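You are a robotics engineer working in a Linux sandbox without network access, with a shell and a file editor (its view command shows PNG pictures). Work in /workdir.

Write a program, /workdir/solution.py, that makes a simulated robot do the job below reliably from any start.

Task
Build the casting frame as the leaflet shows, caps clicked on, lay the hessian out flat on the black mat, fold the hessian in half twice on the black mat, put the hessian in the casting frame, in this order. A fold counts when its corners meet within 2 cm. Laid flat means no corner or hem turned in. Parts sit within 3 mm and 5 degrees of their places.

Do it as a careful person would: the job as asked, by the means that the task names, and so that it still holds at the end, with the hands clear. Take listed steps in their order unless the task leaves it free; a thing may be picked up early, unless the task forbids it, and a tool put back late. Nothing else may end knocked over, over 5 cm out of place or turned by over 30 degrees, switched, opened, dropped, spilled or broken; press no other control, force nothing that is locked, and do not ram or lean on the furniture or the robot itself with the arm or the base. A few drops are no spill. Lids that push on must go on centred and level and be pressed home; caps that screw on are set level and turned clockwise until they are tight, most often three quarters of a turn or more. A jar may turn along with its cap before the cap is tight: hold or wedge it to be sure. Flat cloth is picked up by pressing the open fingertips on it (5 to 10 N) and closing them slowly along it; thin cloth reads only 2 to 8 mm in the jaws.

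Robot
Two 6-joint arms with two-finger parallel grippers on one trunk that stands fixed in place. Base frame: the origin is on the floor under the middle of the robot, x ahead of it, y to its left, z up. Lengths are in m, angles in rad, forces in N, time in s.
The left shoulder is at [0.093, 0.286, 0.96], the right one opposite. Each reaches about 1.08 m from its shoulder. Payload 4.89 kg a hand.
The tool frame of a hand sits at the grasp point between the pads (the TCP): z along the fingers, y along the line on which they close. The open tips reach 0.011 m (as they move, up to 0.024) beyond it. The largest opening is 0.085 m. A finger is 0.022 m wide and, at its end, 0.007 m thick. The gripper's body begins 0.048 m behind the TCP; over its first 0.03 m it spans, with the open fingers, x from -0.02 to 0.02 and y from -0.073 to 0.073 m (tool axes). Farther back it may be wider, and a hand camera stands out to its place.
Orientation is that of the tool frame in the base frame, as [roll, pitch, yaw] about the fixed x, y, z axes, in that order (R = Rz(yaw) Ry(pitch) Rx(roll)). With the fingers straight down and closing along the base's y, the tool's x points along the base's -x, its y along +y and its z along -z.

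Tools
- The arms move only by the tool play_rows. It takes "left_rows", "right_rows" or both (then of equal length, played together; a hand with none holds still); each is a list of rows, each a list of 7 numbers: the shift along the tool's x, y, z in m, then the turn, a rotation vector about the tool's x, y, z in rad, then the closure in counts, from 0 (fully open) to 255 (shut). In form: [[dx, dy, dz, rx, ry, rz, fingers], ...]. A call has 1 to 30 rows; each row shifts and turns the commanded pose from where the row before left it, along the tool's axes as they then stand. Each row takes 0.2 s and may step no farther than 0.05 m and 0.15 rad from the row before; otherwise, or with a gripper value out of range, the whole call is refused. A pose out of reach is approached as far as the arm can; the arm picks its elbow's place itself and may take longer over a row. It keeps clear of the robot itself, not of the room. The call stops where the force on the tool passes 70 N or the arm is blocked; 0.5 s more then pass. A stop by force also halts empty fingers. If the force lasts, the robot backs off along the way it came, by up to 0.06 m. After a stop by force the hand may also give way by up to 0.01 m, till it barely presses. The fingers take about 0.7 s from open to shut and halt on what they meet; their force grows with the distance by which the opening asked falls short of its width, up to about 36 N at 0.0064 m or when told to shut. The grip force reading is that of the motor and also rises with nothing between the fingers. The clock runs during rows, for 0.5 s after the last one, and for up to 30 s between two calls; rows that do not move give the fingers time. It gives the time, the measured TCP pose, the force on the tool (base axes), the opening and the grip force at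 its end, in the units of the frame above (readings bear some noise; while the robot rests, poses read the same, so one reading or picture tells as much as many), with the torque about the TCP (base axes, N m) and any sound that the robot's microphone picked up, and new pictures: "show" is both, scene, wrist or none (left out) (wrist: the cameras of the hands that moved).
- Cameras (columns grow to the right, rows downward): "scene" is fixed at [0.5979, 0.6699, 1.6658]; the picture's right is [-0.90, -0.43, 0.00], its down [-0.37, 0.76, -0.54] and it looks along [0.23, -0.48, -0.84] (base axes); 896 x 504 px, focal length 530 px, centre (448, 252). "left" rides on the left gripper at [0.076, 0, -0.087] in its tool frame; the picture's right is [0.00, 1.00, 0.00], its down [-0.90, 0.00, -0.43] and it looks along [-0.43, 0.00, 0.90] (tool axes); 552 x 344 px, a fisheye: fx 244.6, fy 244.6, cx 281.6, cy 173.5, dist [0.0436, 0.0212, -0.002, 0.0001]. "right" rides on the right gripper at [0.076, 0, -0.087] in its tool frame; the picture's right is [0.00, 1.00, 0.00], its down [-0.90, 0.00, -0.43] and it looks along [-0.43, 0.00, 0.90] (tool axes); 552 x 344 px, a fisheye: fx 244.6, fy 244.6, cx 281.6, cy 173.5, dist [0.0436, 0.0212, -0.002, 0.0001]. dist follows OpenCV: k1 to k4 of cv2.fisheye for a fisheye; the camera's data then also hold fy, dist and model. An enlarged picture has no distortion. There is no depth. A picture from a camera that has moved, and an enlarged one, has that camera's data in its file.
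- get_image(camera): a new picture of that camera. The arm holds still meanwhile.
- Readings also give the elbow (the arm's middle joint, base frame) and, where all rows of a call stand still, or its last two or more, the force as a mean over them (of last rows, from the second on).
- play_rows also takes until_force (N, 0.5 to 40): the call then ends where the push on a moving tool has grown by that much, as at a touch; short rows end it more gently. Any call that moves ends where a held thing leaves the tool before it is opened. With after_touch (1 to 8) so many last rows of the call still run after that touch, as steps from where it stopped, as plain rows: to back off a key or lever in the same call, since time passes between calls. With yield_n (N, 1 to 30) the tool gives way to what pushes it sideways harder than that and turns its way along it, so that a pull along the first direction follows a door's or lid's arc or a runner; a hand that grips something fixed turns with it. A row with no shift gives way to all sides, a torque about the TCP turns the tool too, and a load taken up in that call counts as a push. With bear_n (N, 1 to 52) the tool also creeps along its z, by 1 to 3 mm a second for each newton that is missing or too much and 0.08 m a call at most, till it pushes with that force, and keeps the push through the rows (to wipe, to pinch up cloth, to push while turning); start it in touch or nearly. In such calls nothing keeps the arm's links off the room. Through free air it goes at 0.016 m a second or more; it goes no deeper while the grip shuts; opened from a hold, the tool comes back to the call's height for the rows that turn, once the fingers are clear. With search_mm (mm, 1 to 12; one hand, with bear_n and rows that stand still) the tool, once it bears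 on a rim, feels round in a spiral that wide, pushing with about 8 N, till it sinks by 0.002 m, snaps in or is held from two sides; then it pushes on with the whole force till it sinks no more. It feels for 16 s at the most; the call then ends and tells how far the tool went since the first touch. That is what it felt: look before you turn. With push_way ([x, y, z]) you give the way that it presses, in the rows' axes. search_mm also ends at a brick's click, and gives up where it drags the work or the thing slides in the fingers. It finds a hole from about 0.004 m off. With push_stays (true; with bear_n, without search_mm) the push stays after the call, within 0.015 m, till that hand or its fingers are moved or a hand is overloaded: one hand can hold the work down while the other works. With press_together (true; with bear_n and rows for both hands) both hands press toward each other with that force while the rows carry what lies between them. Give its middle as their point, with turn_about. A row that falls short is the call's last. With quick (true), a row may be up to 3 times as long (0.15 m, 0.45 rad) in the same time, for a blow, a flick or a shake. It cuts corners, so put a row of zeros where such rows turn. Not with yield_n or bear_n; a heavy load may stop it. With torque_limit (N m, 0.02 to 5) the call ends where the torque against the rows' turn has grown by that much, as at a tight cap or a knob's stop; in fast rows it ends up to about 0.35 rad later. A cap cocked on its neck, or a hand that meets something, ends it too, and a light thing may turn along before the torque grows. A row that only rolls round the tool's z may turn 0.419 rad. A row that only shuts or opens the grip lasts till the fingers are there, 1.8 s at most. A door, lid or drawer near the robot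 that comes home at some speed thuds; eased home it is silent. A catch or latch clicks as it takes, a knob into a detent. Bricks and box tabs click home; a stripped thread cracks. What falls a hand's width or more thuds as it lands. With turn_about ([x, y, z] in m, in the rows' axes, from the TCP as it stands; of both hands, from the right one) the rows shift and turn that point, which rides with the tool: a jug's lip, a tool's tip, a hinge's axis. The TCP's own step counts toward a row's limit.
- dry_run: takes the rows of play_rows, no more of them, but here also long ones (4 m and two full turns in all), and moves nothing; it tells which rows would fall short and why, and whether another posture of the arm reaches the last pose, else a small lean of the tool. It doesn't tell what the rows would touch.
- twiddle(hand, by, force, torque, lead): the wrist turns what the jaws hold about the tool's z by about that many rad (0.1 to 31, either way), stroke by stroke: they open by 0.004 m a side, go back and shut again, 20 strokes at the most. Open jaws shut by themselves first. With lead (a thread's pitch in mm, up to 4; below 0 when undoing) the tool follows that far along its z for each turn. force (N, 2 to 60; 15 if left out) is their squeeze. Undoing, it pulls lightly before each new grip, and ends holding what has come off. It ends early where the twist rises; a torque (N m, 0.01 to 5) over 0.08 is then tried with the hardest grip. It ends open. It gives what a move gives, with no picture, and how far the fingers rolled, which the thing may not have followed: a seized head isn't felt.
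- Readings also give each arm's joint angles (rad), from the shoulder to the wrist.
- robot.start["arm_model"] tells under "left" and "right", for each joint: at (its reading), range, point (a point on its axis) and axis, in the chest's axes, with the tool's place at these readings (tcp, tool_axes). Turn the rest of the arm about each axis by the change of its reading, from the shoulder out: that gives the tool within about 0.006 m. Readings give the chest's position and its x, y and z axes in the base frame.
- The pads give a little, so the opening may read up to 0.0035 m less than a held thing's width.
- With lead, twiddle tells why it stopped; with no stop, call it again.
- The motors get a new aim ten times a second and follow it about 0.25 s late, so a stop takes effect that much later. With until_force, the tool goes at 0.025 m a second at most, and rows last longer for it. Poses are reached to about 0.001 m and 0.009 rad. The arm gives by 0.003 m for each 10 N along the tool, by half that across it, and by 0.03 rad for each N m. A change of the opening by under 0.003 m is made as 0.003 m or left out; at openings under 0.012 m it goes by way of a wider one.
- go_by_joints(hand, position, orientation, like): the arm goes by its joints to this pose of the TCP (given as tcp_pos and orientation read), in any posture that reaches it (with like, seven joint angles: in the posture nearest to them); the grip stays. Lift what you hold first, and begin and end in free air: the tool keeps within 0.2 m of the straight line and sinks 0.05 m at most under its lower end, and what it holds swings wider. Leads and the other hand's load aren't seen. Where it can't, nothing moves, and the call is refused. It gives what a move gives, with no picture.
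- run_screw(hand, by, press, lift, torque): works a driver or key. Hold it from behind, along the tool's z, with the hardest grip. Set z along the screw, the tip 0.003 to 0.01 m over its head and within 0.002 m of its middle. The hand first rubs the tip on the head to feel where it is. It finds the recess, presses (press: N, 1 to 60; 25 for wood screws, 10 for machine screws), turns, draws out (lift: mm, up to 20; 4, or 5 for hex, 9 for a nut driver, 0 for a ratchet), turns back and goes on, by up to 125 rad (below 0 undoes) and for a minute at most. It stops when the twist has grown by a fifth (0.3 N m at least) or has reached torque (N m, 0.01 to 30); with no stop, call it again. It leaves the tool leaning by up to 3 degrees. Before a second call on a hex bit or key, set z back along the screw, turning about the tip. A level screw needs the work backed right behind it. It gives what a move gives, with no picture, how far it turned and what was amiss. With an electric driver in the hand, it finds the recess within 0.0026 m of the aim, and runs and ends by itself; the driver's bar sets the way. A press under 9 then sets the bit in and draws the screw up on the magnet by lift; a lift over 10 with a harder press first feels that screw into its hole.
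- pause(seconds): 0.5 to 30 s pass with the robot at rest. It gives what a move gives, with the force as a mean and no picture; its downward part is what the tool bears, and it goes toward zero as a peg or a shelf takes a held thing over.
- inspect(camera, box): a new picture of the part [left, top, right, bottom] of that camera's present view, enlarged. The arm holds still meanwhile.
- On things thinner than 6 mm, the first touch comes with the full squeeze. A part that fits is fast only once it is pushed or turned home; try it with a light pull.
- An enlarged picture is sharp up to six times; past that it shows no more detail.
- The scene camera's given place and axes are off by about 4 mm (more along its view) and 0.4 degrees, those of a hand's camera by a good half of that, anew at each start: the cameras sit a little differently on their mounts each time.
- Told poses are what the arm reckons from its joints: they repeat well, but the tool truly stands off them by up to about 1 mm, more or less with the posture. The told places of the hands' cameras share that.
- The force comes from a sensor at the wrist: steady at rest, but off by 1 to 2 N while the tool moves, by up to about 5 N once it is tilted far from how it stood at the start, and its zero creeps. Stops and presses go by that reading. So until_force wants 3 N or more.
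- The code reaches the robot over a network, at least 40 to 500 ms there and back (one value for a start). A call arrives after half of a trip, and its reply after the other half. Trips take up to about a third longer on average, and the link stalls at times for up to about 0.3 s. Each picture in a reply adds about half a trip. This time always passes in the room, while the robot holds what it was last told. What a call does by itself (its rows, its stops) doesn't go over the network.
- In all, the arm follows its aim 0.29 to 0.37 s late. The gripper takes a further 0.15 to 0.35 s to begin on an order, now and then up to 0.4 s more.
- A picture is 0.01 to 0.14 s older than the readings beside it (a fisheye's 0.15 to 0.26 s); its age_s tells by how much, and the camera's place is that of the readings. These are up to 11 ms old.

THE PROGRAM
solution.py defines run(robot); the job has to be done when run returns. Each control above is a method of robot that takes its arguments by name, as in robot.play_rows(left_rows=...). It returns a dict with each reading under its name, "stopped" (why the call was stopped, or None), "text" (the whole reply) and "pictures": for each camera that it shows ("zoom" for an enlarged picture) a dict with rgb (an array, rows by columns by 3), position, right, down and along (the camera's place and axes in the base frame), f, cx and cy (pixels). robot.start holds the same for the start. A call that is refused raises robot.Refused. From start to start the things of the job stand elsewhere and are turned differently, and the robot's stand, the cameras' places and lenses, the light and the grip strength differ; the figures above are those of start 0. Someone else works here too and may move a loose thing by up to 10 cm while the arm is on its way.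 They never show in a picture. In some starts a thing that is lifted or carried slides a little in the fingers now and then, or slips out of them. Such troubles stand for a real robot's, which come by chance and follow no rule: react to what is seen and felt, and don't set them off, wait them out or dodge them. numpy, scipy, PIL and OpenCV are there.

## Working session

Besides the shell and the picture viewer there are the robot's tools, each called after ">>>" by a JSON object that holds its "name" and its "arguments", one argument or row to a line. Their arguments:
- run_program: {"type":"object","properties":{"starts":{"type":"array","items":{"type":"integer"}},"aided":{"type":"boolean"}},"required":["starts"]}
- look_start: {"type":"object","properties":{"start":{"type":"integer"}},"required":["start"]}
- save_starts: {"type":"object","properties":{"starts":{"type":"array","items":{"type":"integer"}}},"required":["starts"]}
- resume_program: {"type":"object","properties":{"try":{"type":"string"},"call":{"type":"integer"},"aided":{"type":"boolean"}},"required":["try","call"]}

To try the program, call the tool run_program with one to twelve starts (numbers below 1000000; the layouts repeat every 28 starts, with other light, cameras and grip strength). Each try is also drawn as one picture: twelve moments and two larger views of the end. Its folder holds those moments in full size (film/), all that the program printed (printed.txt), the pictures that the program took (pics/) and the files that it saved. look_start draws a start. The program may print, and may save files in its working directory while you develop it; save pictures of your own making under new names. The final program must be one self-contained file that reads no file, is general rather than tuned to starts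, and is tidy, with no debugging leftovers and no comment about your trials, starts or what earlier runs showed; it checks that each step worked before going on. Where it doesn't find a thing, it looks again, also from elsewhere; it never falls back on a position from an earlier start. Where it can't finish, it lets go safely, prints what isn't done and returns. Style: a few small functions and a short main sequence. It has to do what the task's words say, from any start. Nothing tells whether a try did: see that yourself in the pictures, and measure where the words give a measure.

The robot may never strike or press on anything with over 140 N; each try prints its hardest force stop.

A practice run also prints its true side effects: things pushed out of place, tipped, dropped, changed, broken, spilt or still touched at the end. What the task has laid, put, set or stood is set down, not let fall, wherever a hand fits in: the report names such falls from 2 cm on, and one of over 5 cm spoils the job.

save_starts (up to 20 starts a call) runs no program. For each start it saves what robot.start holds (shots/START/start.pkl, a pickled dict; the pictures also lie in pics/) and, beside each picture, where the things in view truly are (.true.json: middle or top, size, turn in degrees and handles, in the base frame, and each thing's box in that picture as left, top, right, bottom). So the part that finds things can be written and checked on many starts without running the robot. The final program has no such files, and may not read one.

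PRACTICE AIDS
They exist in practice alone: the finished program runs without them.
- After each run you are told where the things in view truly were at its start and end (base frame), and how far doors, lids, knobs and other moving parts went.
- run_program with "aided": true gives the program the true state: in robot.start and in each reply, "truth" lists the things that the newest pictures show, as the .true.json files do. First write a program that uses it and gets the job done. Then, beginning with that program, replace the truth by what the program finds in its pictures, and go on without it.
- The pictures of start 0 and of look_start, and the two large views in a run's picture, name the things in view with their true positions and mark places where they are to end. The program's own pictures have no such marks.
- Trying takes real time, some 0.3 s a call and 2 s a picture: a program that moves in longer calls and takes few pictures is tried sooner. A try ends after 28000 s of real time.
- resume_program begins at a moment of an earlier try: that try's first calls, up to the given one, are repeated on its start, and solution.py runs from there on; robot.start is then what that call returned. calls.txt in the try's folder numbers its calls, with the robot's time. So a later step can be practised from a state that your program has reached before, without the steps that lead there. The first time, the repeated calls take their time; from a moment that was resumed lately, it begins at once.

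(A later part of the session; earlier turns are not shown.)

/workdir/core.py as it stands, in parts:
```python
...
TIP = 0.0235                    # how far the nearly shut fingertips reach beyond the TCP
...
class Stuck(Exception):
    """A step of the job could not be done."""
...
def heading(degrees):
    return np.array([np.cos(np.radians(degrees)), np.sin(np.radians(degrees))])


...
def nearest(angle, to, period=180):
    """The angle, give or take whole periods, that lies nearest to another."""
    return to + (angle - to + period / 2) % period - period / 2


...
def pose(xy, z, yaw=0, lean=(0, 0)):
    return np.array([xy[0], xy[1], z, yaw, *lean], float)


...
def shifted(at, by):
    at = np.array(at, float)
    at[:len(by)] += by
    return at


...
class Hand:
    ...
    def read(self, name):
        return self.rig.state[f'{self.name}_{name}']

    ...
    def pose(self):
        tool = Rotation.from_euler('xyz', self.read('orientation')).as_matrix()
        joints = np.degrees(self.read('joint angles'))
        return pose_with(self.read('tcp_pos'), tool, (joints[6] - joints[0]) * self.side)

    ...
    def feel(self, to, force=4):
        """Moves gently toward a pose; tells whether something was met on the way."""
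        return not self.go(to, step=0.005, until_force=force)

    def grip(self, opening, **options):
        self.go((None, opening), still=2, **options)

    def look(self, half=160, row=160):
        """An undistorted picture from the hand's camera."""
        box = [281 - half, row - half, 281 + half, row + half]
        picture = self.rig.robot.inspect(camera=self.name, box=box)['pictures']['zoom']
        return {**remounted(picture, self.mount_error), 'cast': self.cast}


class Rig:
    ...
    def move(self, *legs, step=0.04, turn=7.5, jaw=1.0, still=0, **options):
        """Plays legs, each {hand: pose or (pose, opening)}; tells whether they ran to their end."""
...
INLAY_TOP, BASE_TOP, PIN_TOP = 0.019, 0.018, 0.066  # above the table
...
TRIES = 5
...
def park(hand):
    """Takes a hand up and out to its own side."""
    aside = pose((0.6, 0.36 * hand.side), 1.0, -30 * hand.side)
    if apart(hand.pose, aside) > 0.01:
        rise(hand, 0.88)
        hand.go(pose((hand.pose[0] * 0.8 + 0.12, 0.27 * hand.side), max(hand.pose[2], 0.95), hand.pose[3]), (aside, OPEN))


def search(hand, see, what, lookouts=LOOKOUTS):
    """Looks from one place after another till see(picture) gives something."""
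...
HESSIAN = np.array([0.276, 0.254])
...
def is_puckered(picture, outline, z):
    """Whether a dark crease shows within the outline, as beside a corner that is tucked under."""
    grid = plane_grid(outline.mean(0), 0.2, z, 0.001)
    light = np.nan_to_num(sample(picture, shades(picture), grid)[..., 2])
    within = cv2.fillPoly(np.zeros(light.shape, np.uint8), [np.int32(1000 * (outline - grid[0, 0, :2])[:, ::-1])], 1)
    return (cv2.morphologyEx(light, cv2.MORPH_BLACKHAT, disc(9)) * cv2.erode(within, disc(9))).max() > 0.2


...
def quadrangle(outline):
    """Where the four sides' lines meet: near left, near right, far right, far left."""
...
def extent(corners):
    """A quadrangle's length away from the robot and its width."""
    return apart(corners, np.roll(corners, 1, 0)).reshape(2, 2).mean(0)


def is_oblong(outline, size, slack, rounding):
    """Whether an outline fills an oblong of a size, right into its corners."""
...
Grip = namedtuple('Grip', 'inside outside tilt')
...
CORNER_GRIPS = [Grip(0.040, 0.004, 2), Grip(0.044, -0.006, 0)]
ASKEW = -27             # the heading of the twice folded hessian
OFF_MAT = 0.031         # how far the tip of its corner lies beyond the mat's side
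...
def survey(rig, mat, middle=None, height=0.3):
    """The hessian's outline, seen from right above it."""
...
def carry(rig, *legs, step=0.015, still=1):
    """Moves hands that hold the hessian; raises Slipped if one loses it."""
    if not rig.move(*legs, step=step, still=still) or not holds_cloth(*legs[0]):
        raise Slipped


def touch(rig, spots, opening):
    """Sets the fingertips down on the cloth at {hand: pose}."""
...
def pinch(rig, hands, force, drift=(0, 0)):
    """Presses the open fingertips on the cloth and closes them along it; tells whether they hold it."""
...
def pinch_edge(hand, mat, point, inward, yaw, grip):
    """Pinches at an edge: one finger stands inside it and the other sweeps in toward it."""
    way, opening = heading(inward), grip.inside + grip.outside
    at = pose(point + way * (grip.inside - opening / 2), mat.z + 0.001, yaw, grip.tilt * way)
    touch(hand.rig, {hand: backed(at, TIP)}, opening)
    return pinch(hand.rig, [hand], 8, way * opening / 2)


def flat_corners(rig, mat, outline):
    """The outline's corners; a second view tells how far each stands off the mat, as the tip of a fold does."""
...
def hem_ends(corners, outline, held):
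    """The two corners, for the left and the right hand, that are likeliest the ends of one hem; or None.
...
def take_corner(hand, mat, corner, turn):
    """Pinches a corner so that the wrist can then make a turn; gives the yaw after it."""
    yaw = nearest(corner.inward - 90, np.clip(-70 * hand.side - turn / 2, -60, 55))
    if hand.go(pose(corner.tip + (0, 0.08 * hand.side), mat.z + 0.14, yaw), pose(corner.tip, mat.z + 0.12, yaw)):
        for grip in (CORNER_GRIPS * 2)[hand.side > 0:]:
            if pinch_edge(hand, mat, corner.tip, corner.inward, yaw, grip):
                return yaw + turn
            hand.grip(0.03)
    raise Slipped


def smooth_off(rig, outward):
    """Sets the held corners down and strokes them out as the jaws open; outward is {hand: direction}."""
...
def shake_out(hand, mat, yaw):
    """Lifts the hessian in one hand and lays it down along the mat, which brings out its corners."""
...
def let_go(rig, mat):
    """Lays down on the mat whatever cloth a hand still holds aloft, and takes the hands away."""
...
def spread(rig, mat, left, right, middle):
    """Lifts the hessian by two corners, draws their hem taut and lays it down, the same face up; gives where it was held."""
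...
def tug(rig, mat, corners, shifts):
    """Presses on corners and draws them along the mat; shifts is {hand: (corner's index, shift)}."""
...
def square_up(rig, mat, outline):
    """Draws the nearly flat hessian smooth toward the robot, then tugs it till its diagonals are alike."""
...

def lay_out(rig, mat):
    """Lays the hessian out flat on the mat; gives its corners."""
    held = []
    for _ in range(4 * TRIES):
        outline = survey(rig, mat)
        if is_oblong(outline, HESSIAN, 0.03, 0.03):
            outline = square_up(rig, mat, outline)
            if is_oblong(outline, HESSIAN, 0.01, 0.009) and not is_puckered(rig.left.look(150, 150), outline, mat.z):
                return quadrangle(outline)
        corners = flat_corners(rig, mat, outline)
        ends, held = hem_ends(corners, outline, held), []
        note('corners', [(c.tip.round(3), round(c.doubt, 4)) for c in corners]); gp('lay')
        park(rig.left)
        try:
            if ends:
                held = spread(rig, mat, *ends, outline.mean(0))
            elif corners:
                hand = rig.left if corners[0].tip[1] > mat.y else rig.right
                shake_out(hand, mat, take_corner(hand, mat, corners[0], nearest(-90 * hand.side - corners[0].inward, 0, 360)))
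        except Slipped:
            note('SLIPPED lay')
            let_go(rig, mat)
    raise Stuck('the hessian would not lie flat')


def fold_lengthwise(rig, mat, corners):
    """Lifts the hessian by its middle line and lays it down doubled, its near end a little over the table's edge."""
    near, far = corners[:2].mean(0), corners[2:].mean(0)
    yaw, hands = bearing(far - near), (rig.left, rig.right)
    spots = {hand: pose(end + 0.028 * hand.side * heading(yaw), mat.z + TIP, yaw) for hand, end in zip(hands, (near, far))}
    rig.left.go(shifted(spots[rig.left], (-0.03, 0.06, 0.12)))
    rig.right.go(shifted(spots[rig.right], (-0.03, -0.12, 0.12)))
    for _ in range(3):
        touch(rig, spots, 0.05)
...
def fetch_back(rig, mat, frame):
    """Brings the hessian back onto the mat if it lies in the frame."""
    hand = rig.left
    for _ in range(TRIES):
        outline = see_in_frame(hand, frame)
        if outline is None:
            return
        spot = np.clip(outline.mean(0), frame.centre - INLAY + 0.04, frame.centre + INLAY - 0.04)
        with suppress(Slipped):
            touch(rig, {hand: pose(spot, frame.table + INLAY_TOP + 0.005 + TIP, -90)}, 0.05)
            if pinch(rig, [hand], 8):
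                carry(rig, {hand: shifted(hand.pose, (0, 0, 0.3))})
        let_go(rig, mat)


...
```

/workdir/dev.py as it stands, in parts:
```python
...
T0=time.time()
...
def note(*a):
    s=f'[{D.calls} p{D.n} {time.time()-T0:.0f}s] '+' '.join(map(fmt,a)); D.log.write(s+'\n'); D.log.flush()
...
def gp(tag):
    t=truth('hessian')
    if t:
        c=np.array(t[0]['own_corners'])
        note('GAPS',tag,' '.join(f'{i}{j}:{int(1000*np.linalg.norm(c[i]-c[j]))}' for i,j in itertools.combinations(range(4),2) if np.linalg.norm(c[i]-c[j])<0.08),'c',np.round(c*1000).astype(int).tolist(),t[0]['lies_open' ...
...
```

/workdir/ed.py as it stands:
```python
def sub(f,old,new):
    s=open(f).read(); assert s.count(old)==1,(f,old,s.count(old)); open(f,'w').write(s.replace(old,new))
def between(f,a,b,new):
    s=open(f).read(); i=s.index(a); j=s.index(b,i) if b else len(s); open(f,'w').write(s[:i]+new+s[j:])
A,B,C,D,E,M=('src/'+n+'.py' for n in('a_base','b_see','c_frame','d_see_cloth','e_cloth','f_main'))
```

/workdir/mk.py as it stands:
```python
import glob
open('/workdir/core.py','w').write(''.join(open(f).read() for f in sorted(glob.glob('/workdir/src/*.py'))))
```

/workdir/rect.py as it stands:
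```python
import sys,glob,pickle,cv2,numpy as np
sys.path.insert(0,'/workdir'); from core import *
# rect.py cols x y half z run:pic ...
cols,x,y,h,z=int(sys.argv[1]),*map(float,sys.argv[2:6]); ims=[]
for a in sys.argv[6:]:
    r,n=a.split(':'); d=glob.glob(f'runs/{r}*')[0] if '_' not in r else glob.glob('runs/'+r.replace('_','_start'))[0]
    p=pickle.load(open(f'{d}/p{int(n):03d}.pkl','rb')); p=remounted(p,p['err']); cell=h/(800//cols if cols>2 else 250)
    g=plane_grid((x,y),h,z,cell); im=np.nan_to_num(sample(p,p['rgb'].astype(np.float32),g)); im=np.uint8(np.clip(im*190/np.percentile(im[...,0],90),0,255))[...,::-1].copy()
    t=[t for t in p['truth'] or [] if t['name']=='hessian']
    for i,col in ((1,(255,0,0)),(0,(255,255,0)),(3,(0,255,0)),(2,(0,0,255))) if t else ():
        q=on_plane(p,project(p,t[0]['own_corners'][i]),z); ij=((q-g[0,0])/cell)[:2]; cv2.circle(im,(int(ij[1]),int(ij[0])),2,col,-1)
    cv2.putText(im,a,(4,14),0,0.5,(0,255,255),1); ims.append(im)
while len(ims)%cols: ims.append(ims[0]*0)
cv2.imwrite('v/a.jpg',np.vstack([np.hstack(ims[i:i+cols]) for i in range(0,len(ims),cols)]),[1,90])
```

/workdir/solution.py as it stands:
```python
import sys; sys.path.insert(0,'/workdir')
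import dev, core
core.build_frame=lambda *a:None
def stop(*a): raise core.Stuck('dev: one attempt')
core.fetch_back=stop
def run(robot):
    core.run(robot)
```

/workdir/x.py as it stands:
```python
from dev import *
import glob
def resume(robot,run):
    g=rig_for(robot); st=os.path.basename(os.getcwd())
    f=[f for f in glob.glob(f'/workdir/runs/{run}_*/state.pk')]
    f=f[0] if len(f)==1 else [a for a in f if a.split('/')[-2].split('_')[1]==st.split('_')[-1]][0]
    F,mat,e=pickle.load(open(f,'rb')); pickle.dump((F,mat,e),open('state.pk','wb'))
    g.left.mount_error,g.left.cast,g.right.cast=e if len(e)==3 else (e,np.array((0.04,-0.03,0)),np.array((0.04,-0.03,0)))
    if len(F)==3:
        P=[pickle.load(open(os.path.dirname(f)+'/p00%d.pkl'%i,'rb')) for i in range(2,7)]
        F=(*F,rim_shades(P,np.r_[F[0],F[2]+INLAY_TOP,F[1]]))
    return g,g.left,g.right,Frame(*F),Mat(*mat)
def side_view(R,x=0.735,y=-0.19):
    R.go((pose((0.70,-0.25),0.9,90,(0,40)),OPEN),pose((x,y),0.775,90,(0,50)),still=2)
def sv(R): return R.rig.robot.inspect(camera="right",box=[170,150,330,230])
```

```bash
cd /workdir && cat > t_w.py <<'E'
import glob,re,collections
res=collections.defaultdict(list)
for d in sorted(glob.glob('runs/*_start*')):
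    try: L=open(d+'/log.txt').read().split('\n')
    except: continue
    if int(d[5:8])<85: continue
    last={}; rnd=0
    for l in L:
        if 'GAPS lay' in l: rnd+=1; last={}
        m=re.search(r'\] pinch ([LR])\[[^R]* w=([\d.]+)$',l)
        if m and 'R[' not in l[l.index('pinch')+8:] and rnd: last[m[1]]=float(m[2])
        m=re.search(r'\((left|right) hand\).*left the tool',l)
        if m and m[1][0].upper() in last and len(last)==2: res[m[1][0].upper(),min(rnd,2),'lost'].append(last.pop(m[1][0].upper())); last={}
        if ' survey ' in l and last:
            for h,w in last.items(): res[h,min(rnd,2),'ok'].append(w)
            last={}
        if 'GAPS flat' in l: rnd=0
for k in sorted(res): print(k,sorted(collections.Counter(round(w*1000,1) for w in res[k]).items()))
E
python3 t_w.py; for s in 121 125 126 127 117; do grep -B1 -A1 'left the tool' runs/141_start$s/log.txt | cut -c1-110; echo; done
```

```text
('L', 1, 'lost') [(1.6, 1)]
('L', 1, 'ok') [(1.2, 1), (1.9, 3), (2.0, 11), (2.2, 1), (2.3, 28), (2.4, 24), (2.5, 10), (2.6, 1), (2.7, 8), (2.8, 2), (2.9, 10), (3.3, 1), (3.6, 1), (3.9, 1)]
('L', 2, 'lost') [(0.0, 2), (1.2, 2), (1.4, 1), (1.6, 2), (1.7, 1), (2.0, 2), (2.4, 1), (3.2, 1), (3.5, 1), (6.4, 1)]
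('L', 2, 'ok') [(0.0, 11), (1.1, 1), (1.2, 1), (1.4, 1), (1.6, 3), (1.7, 4), (1.9, 4), (2.0, 20), (2.1, 13), (2.2, 4), (2.3, 23), (2.4, 7), (2.5, 12), (2.6, 2), (2.7, 7), (2.8, 1), (2.9, 11), (3.1, 5), (3.2, 9), (3.3, 1), (3.5, 2), (3.6, 8), (3.9, 1), (4.0, 1), (4.4, 2), (5.3, 2), (6.4, 1), (6.5, 1), (6.8, 2), (7.2, 1), (8.0, 2), (8.4, 1), (8.5, 1), (9.7, 1), (9.9, 1), (10.0, 1), (10.9, 1), (11.2, 1), (18.3, 1)]
('R', 1, 'lost') [(1.5, 1)]
('R', 1, 'ok') [(0.0, 1), (1.5, 2), (1.6, 7), (1.7, 5), (1.9, 8), (2.0, 38), (2.1, 14), (2.2, 3), (2.3, 8), (2.4, 8), (2.5, 2), (2.7, 2), (2.9, 1), (3.1, 2), (3.2, 2), (3.6, 2), (4.0, 1), (4.1, 3)]
('R', 2, 'lost') [(1.9, 1), (2.0, 1), (2.3, 1)]
('R', 2, 'ok') [(0.0, 3), (1.4, 2), (1.6, 2), (1.7, 2), (1.9, 6), (2.0, 26), (2.1, 3), (2.2, 2), (2.3, 30), (2.4, 9), (2.5, 11), (2.6, 2), (2.7, 6), (2.8, 4), (2.9, 28), (3.1, 5), (3.2, 10), (3.3, 2), (3.5, 1), (3.6, 2), (3.7, 2), (4.0, 3), (4.1, 2), (4.4, 2), (4.8, 1), (6.4, 1), (6.8, 2), (7.7, 1), (8.1, 1), (9.9, 1), (11.2, 1), (11.5, 1), (12.7, 1), (16.8, 1)]
[67 p14 239s] GAPS flat  c [[909, 94, 743], [911, -162, 743], [635, -161, 747], [633, 90, 744]] 1.0000 0.7480
[73 p14 258s]    * {'stopped': 'stopped in row 4 (right hand): the held thing left the tool; the commanded pos
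[74 p14 269s]    * {'stopped': 'stopped in row 12 (left hand): the held thing left the tool; the commanded pos
[76 p14 280s] pinch L[ 0.6599 -0.0336  0.7678][ 0.   0.4 -0.1] F[0.9, 0.2, 1.3] T[0.01, 0.06, 0.0] w=0.0029 R[

[67 p14 213s] GAPS flat  c [[910, 87, 743], [920, -169, 743], [643, -177, 743], [633, 79, 743]] 1.0000 0.7480
[73 p14 236s]    * {'stopped': 'stopped in row 16 (left hand): the held thing left the tool; the commanded pos
[75 p14 247s] pinch L[ 0.6649 -0.0492  0.7675][ 1.4  0.5 -0.1] F[0.2, 0.4, 0.7] T[-0.05, 0.01, 0.0] w=0.0023 R

[67 p14 230s] GAPS flat  c [[909, 83, 743], [919, -173, 743], [642, -180, 743], [631, 74, 743]] 1.0000 0.7490
[73 p14 252s]    * {'stopped': 'stopped in row 16 (left hand): the held thing left the tool; the commanded pos
[75 p14 275s] pinch L[ 0.6635 -0.055   0.7679][ 1.6 -0.1 -0.3] F[1.1, 0.8, 2.9] T[-0.07, 0.1, 0.0] w=0.0029 R[

[67 p14 191s] GAPS flat  c [[910, 83, 743], [917, -172, 743], [640, -178, 743], [632, 77, 743]] 1.0000 0.7490
[73 p14 228s]    * {'stopped': 'stopped in row 10 (right hand): the held thing left the tool; the commanded po
[74 p14 235s]    * {'stopped': 'stopped in row 6 (left hand): the held thing left the tool; the commanded pose
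[76 p14 246s] pinch L[ 0.664  -0.0509  0.7677][ 0.7  0.5 -0.3] F[1.0, -1.9, 1.7] T[0.04, 0.02, 0.01] w=0.0027 
--
[126 p21 507s] drawn L[ 0.6035 -0.0203  0.7613][0.9 0.3 0. ] F[1.6, -1.2, 4.7] T[0.32, -0.06, -0.06] w=0.0688
[127 p21 510s]    * {'stopped': 'stopped in row 2 (left hand): the held thing left the tool; the commanded pos
[130 p22 513s] survey [ 0.6391 -0.0198] [([[0.575, 0.038, 0.737], [0.568, 0.033, 0.735], [0.57, 0.046, 0.74], 

[29 p10 59s] pinch R[ 0.8286 -0.1171  0.7684][94.3 -1.7 -0.1] F[1.9, 1.5, 2.2] T[-0.1, -0.05, 0.0] w=0.002
[33 p10 84s]    * {'stopped': 'stopped in row 5 (left hand): the held thing left the tool; the commanded pose 
[35 p10 98s] pinch L[ 0.7226 -0.0396  0.7674][-100.1   -0.4    0.1] F[-1.8, -1.3, 0.4] T[0.14, -0.12, -0.02] w
```

```bash
cd /workdir && cat > t_r1.py <<'E'
import glob,re
for d in sorted(glob.glob('runs/*_start*')):
    try: L=open(d+'/log.txt').read().split('\n')
    except: continue
    if int(d[5:8])<96: continue
    ev=[(re.search(r'p(\d+)',l)[1],l) for l in L if re.search(r'GAPS (lay|flat)|SLIPPED lay| taut ',l)]
    s=' '.join(('L'+p if 'GAPS lay' in l else 'FLAT' if 'flat' in l else 'slip' if 'SLIP' in l else 't'+l.split('taut ')[1][2:5]) for p,l in ev)
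    if s and not re.fullmatch(r'L\d+ t\d+ FLAT',s): print(d[5:],s)
    elif s: print('.',end='')
E
python3 t_r1.py
```

```text
............100_start114 L10 t202 FLAT L22 t146 L25 t331 L28 t215 L31 t196 L38 t227 L47 t225 FLAT L55 L58 t208 L61 t195 L64 t207 FLAT
.100_start116 L10 t194 FLAT L26 L29 L32 t269 L35 t262 L37 t275 L40 t273 L43 t267 L46 t228 FLAT L55 t217 L58 t168 L61 t333 L64 t158 L67 t207 FLAT
100_start117 L10 t205 FLAT L26 L29 L32 L35 t228 L38 t170 L41 t198 L44 t193 FLAT L53 slip L56 slip L59 L62 slip L71 L80 L89 L98 L107 L116 L125 L134
100_start118 L10 t193 FLAT L22 t216 L25 t218 L28 t232 slip L30 t232 slip L33 t274 L36 t230 L39 t218 FLAT L56 L59 L62 L65 L68 L71 t256 L74 t334 L77 t222 L80 t219 L86 t216 L89 t218 L92 t222
100_start119 L10 t203 FLAT L27 L29 t264 L32 slip L35 t178 L38 slip L41 t193 L46 t194 L49 t193 slip L51 t245 L54 t165 L57 t200 L60 t199
..115_start112 L10 slip L12 t297 L15 t199 L19 t242
..........................126_start141 L41 t183 L45 slip L47 t241 L50 t206 slip L52 slip
...........140_start123 L10 slip L12 t204 FLAT
....141_start124 L10 t200 L16 slip L18 t214 L21 L23 t245 L26 t211 L33 t224 L42 slip L47 t218 L53 t226 FLAT
...
```

```bash
cd /workdir && python3 rect.py 3 0.775 -0.04 0.2 0.743 126_141:42 126_141:44 141_124:11 115_112:11 115_112:14 115_112:18 && grep -E 'oblong|press|drawn' runs/141_start124/log.txt | head -9 | cut -c1-200
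```

```text
[21 p9 32s] oblong [[ 0.7084 -0.0273] [ 0.7217 -0.1092] [ 0.8523 -0.154 ] [ 0.808   0.1206]] [0.1582 0.1805] 1.1657 0.0182 0.0958
[48 p11 177s] oblong [[ 0.6475  0.0729] [ 0.6812 -0.1836] [ 0.9395 -0.169 ] [ 0.9311  0.0822]] [0.2712 0.255 ] 1.0045 0.0104 0.0048
[50 p11 187s] press L[0.6671 0.0566 0.7669][-90.1  -0.3   0. ] F[-0.7, 0.7, 5.0] T[0.01, 0.06, 0.02] w=0.0 R[ 0.6969 -0.164   0.7671][90.1 -0.1 -0.1] F[-1.3, -0.6, 4.8] T[0.01, 0.03, 0.0] w=0.0
[51 p11 199s] drawn L[0.6546 0.058  0.7669][-90.    0.3  -0.2] F[3.5, -0.7, 5.3] T[0.06, -0.12, 0.01] w=0.0 R[ 0.6503 -0.1664  0.7672][90.1  0.1  0. ] F[3.9, -0.1, 4.5] T[0.03, -0.02, 0.01] w=0.0
[59 p13 212s] oblong [[ 0.6573  0.0736] [ 0.6273 -0.1811] [ 0.8944 -0.1999] [ 0.9183  0.0546]] [0.2648 0.256 ] 1.0087 0.0041 0.0112
[61 p13 220s] press L[0.6747 0.0546 0.767 ][-89.8   0.4  -0.2] F[-0.7, 0.6, 4.4] T[0.02, 0.03, 0.03] w=0.0 R[ 0.8777 -0.1809  0.7672][89.6 -0.2 -0.1] F[-1.8, -0.8, 5.7] T[0.05, -0.02, 0.02] w=0.0
[62 p13 225s] drawn L[0.6688 0.0618 0.7671][-89.8   0.7  -0.4] F[2.2, -2.8, 4.6] T[-0.07, -0.12, 0.02] w=0.0 R[ 0.8845 -0.1877  0.7672][89.7 -0.3  0.1] F[-3.0, 3.2, 4.9] T[0.02, 0.01, 0.01] w=0.0
[70 p15 238s] oblong [[ 0.6466  0.079 ] [ 0.6354 -0.1793] [ 0.8964 -0.2041] [ 0.9152  0.0537]] [0.266  0.2585] 1.0068 0.0049 0.0100
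[97 p17 393s] oblong [[ 0.7317  0.0364] [ 0.6944 -0.0818] [ 0.7803 -0.2862] [ 0.8547  0.1579]] [0.1973 0.2871] 0.9359 0.0855 0.0567
```

View /workdir/v/a.jpg

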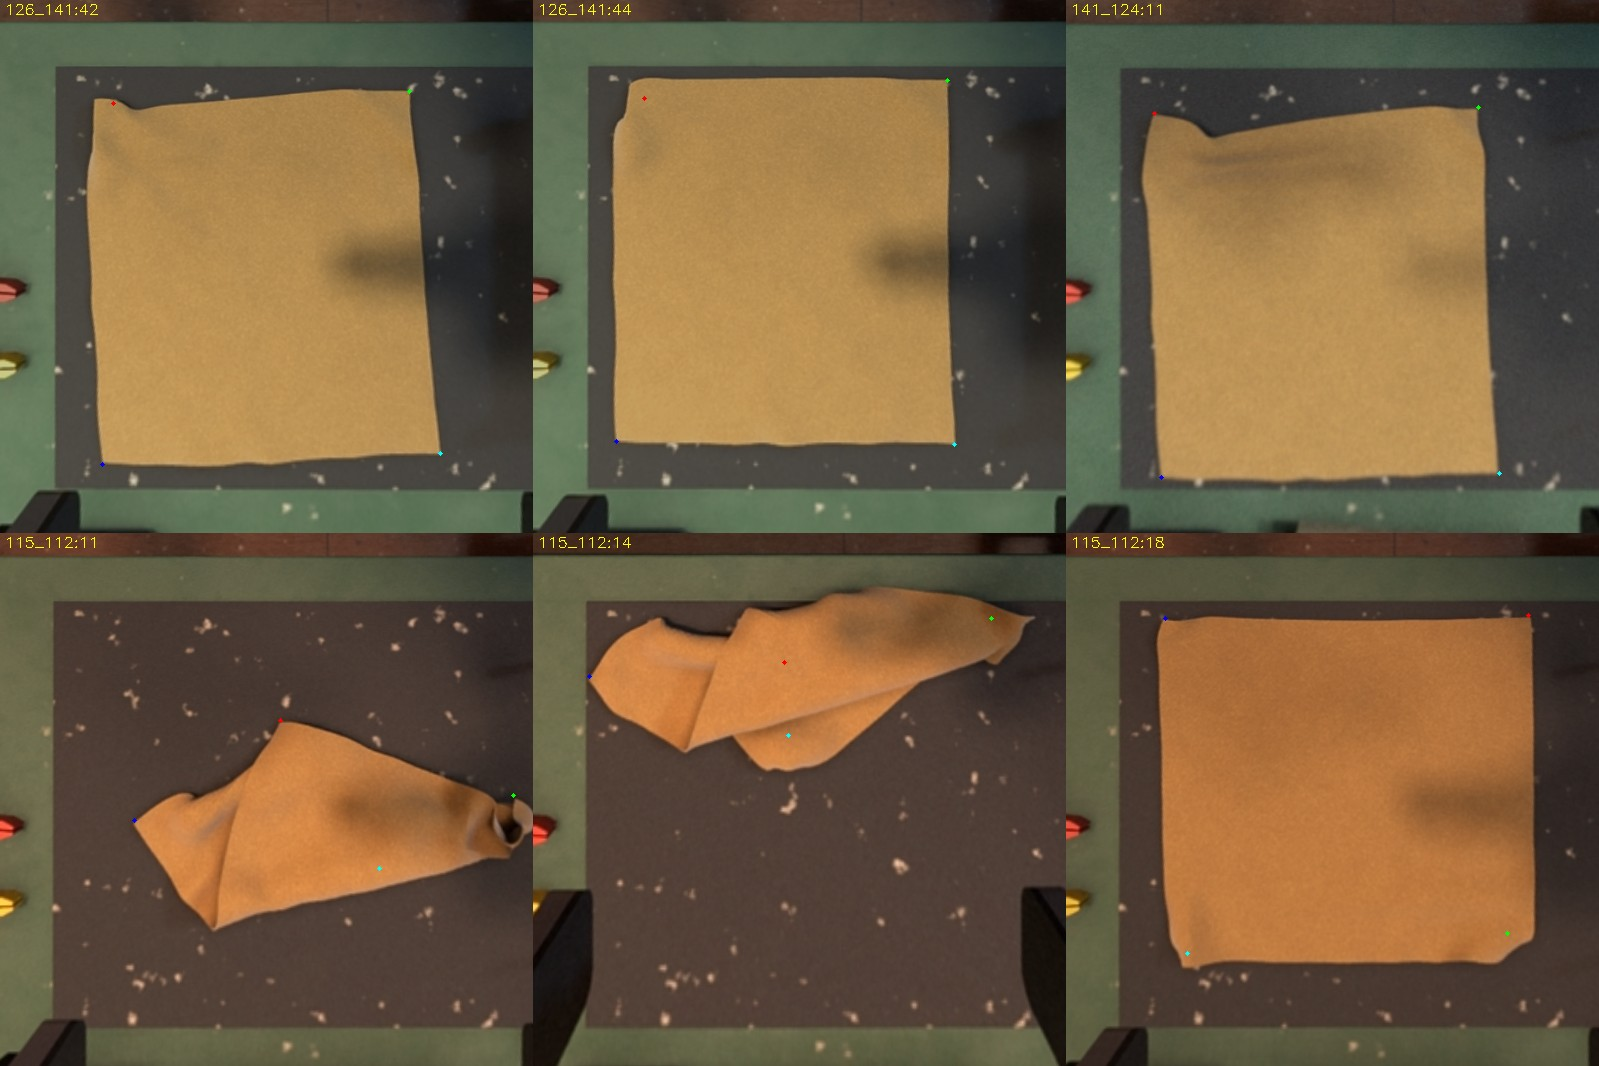

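```bash
cd /workdir && cat xv.py | head -20 && cp -r src src_141 && cat > e_tmp.py <<'E'
from ed import *
sub(E,"""            if pinch_edge(hand, mat, corner.tip, corner.inward, yaw, grip):
                return yaw + turn
            hand.grip(0.03)
""","""            if pinch_edge(hand, mat, corner.tip, corner.inward, yaw, grip) and hand.width > FIRM:
                return yaw + turn
            smooth_off(hand.rig, {hand: -heading(corner.inward)})
""")
sub(E,"ASKEW = -27 ","FIRM = 0.00145          # the least width in the jaws of a corner that can be lifted\nASKEW = -27 ")
between(E,"def lay_out(rig, mat):","def fold_lengthwise",'''def comb(rig, mat, outline):
    """Slides the near hem over the table's edge and draws it back, which turns out what is tucked under it."""
    hands, corners = (rig.left, rig.right), quadrangle(outline)
    back = mat.near + 0.016 + extent(corners)[0]
    tug(rig, mat, corners + (0.04, 0), {hand: (i, (mat.edge - 0.045 - corners[i, 0], 0.002 * hand.side)) for i, hand in enumerate(hands)})
    corners = quadrangle(survey(rig, mat))
    gp('over')
    tug(rig, mat, corners, {hand: (i, (back - corners[i, 0], 0.003 * hand.side)) for i, hand in zip((3, 2), hands)})
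    return survey(rig, mat)


def pluck(rig, mat, spot, z):
    """Lifts the hessian by its top layer at a spot, so that it falls open, and lays it down along the mat."""
    touch(rig, {rig.left: pose(spot, z + TIP, -90)}, 0.05)
    if pinch(rig, [rig.left], 8):
        carry(rig, {rig.left: shifted(rig.left.pose, (0, 0, 0.3))})
    let_go(rig, mat)


def lay_out(rig, mat):
    """Lays the hessian out flat on the mat; gives its corners."""
    held = []
    for _ in range(4 * TRIES):
        outline = survey(rig, mat)
        gp('laid')
        for combed in (False, True):
            if is_oblong(outline, HESSIAN, 0.03, 0.035):
                outline = square_up(rig, mat, comb(rig, mat, outline) if combed else outline)
                gp('combed' if combed else 'squared')
                if is_oblong(outline, HESSIAN, 0.01, 0.009) and not is_puckered(rig.left.look(150, 150), outline, mat.z):
                    return quadrangle(outline)
        corners = flat_corners(rig, mat, outline)
        ends, held = hem_ends(corners, outline, held), []
        note('corners', [(c.tip.round(3), round(c.doubt, 4)) for c in corners]); gp('lay')
        park(rig.left)
        try:
            if not corners or is_oblong(outline, HESSIAN / 2, 0.03, 0.03):
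                note('pluck')
                pluck(rig, mat, outline.mean(0), mat.z + 0.005)
            elif ends:
                held = spread(rig, mat, *ends, outline.mean(0))
            else:
                hand = rig.left if corners[0].tip[1] > mat.y else rig.right
                shake_out(hand, mat, take_corner(hand, mat, corners[0], nearest(-90 * hand.side - corners[0].inward, 0, 360)))
        except Slipped:
            note('SLIPPED lay')
            let_go(rig, mat)
    raise Stuck('the hessian would not lie flat')


''')
sub(E,"""            touch(rig, {hand: pose(spot, frame.table + INLAY_TOP + 0.005 + TIP, -90)}, 0.05)
            if pinch(rig, [hand], 8):
                carry(rig, {hand: shifted(hand.pose, (0, 0, 0.3))})
        let_go(rig, mat)
""","""            pluck(rig, mat, spot, frame.table + INLAY_TOP + 0.005)
""")
E
python3 e_tmp.py && python3 mk.py && cat > drv_trouble.py <<'E'
import sys,os,time,re; sys.path.insert(0,'/workdir')
import dev, core
from core import *
core.build_frame=lambda *a:None
start=int(re.search(r'start(\d+)',os.getcwd())[1]) if re.search(r'start(\d+)',os.getcwd()) else None
E
grep -n "def variant" -A8 xv.py
```

```text
from x import *
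def variant(n):
    f='/workdir/counter.txt'; k=int(open(f).read()); open(f,'w').write(str(k+1)); return k%n
def rel(g,tag):
    g.robot.get_image(camera='scene'); c=np.array(truth('hessian')[0]['own_corners'])*1000; r=np.round(c-c[:2].mean(0)).astype(int)
    gap=max(np.linalg.norm(a-b) for a,b in itertools.combinations(c,2))
    s=f'{tag} {(r[1]-r[0])[:2].tolist()} {r[3][:2].tolist()}{r[2][:2].tolist()} max{gap:.0f} w{g.left.width*1000:.1f}'.replace(', ',',')
    note('REL',s); print(s); gp(tag)
def src_run():
    return open('/workdir/src_run.txt').read().strip()
def pin(L,mat,c,back=0.028,side=0.025):
    spot=c[3]+back*unit(c[0]-c[3])+side*unit(c[2]-c[3])
    at=backed(pose(spot,mat.z+0.002,-90,(0,-20)),TIP)
    L.go((shifted(at,(0,0.02,0.08)),0),shifted(at,(0,0,0.022)),still=1)
    L.feel(shifted(at,(0,0,-0.01)))
    L.go(None,still=3,bear_n=6,push_stays=True); note('pinned',L)
def drag(g,mat):
    hand=g.left; start=hand.pose
    carry(g, *[{hand: pose((mat.edge + x, start[1] - y), start[2], turn - 90)} for x, y, turn in TRAIL], step=0.012); rel(g,'dragged')
    hand.go((shifted(hand.pose, (0, -0.006)), 0.02), still=2)
2:def variant(n):
3-    f='/workdir/counter.txt'; k=int(open(f).read()); open(f,'w').write(str(k+1)); return k%n
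4-def rel(g,tag):
5-    g.robot.get_image(camera='scene'); c=np.array(truth('hessian')[0]['own_corners'])*1000; r=np.round(c-c[:2].mean(0)).astype(int)
6-    gap=max(np.linalg.norm(a-b) for a,b in itertools.combinations(c,2))
7-    s=f'{tag} {(r[1]-r[0])[:2].tolist()} {r[3][:2].tolist()}{r[2][:2].tolist()} max{gap:.0f} w{g.left.width*1000:.1f}'.replace(', ',',')
8-    note('REL',s); print(s); gp(tag)
9-def src_run():
10-    return open('/workdir/src_run.txt').read().strip()
```

```bash
cd /workdir && cat > drv_trouble.py <<'E'
import sys,os,time,fcntl; sys.path.insert(0,'/workdir')
import dev, core
from core import *
from dev import note
core.build_frame=lambda *a:None
with open('/workdir/counter.txt','r+') as f:
    fcntl.flock(f,fcntl.LOCK_EX); k=int(f.read()); f.seek(0); f.write(str(k+1))
V=open('/workdir/variants.txt').read().split(); v=V[k%len(V)]; note('VARIANT',v); T0=time.time()
S=dict(survey=core.survey,smooth=core.smooth_off,grips=core.CORNER_GRIPS,carry=core.carry,lay=core.lay_out,n=0,done=False,stage='')
def survey(*a,**k):
    if time.time()-T0>float(open('/workdir/cap.txt').read()): raise Stuck('dev: time')
    return S['survey'](*a,**k)
core.survey=survey
def lay(*a):
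    r=S['lay'](*a)
    if S['done']: dev.gp('flat'); raise Stuck('dev: flat again')
    return r
core.lay_out=lay
def staged(name):
    f=getattr(core,name)
    def g(*a): S['stage']=name; S['n']=0; return f(*a)
    setattr(core,name,g)
for n in('spread','fold_lengthwise','fold_across','put_in_frame'): staged(n)
if v.startswith('ear'):
    core.CORNER_GRIPS=[Grip(0.04,float(v[3:])/1000,0)]*2
    def rough(rig,out):
        if len(out)<2: return S['smooth'](rig,out)
        for h in out: h.feel(shifted(h.pose,(0,0,-0.02)))
        rig.move({h:(None,0.014) for h in out},still=3); rig.move({h:shifted(h.pose,(0,0,0.06)) for h in out},step=0.012)
        core.smooth_off=S['smooth']; core.CORNER_GRIPS=S['grips']; S['done']=True
    core.smooth_off=rough
else:
    stage,n,hand=v.split(':')
    def carry(rig,*legs,**k):
        S['carry'](rig,*legs,**k)
        S['n']+=1
        if not S['done'] and S['stage'].startswith(stage) and S['n']==int(n):
            S['done']=True; h=getattr(rig,hand); h.grip(0.02); h.grip(0); note('DROPPED'); raise Slipped
    core.carry=carry
def run(robot):
    core.run(robot)
E
echo 0 > counter.txt; echo 1150 > cap.txt; echo "ear8 ear14 put:1:left fold_a:2:left ear10 spread:1:left ear4 put:2:left fold_l:1:right ear12 spread:2:right fold_a:3:right" > variants.txt; cp drv_trouble.py solution.py
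```

```text
(no output)
```

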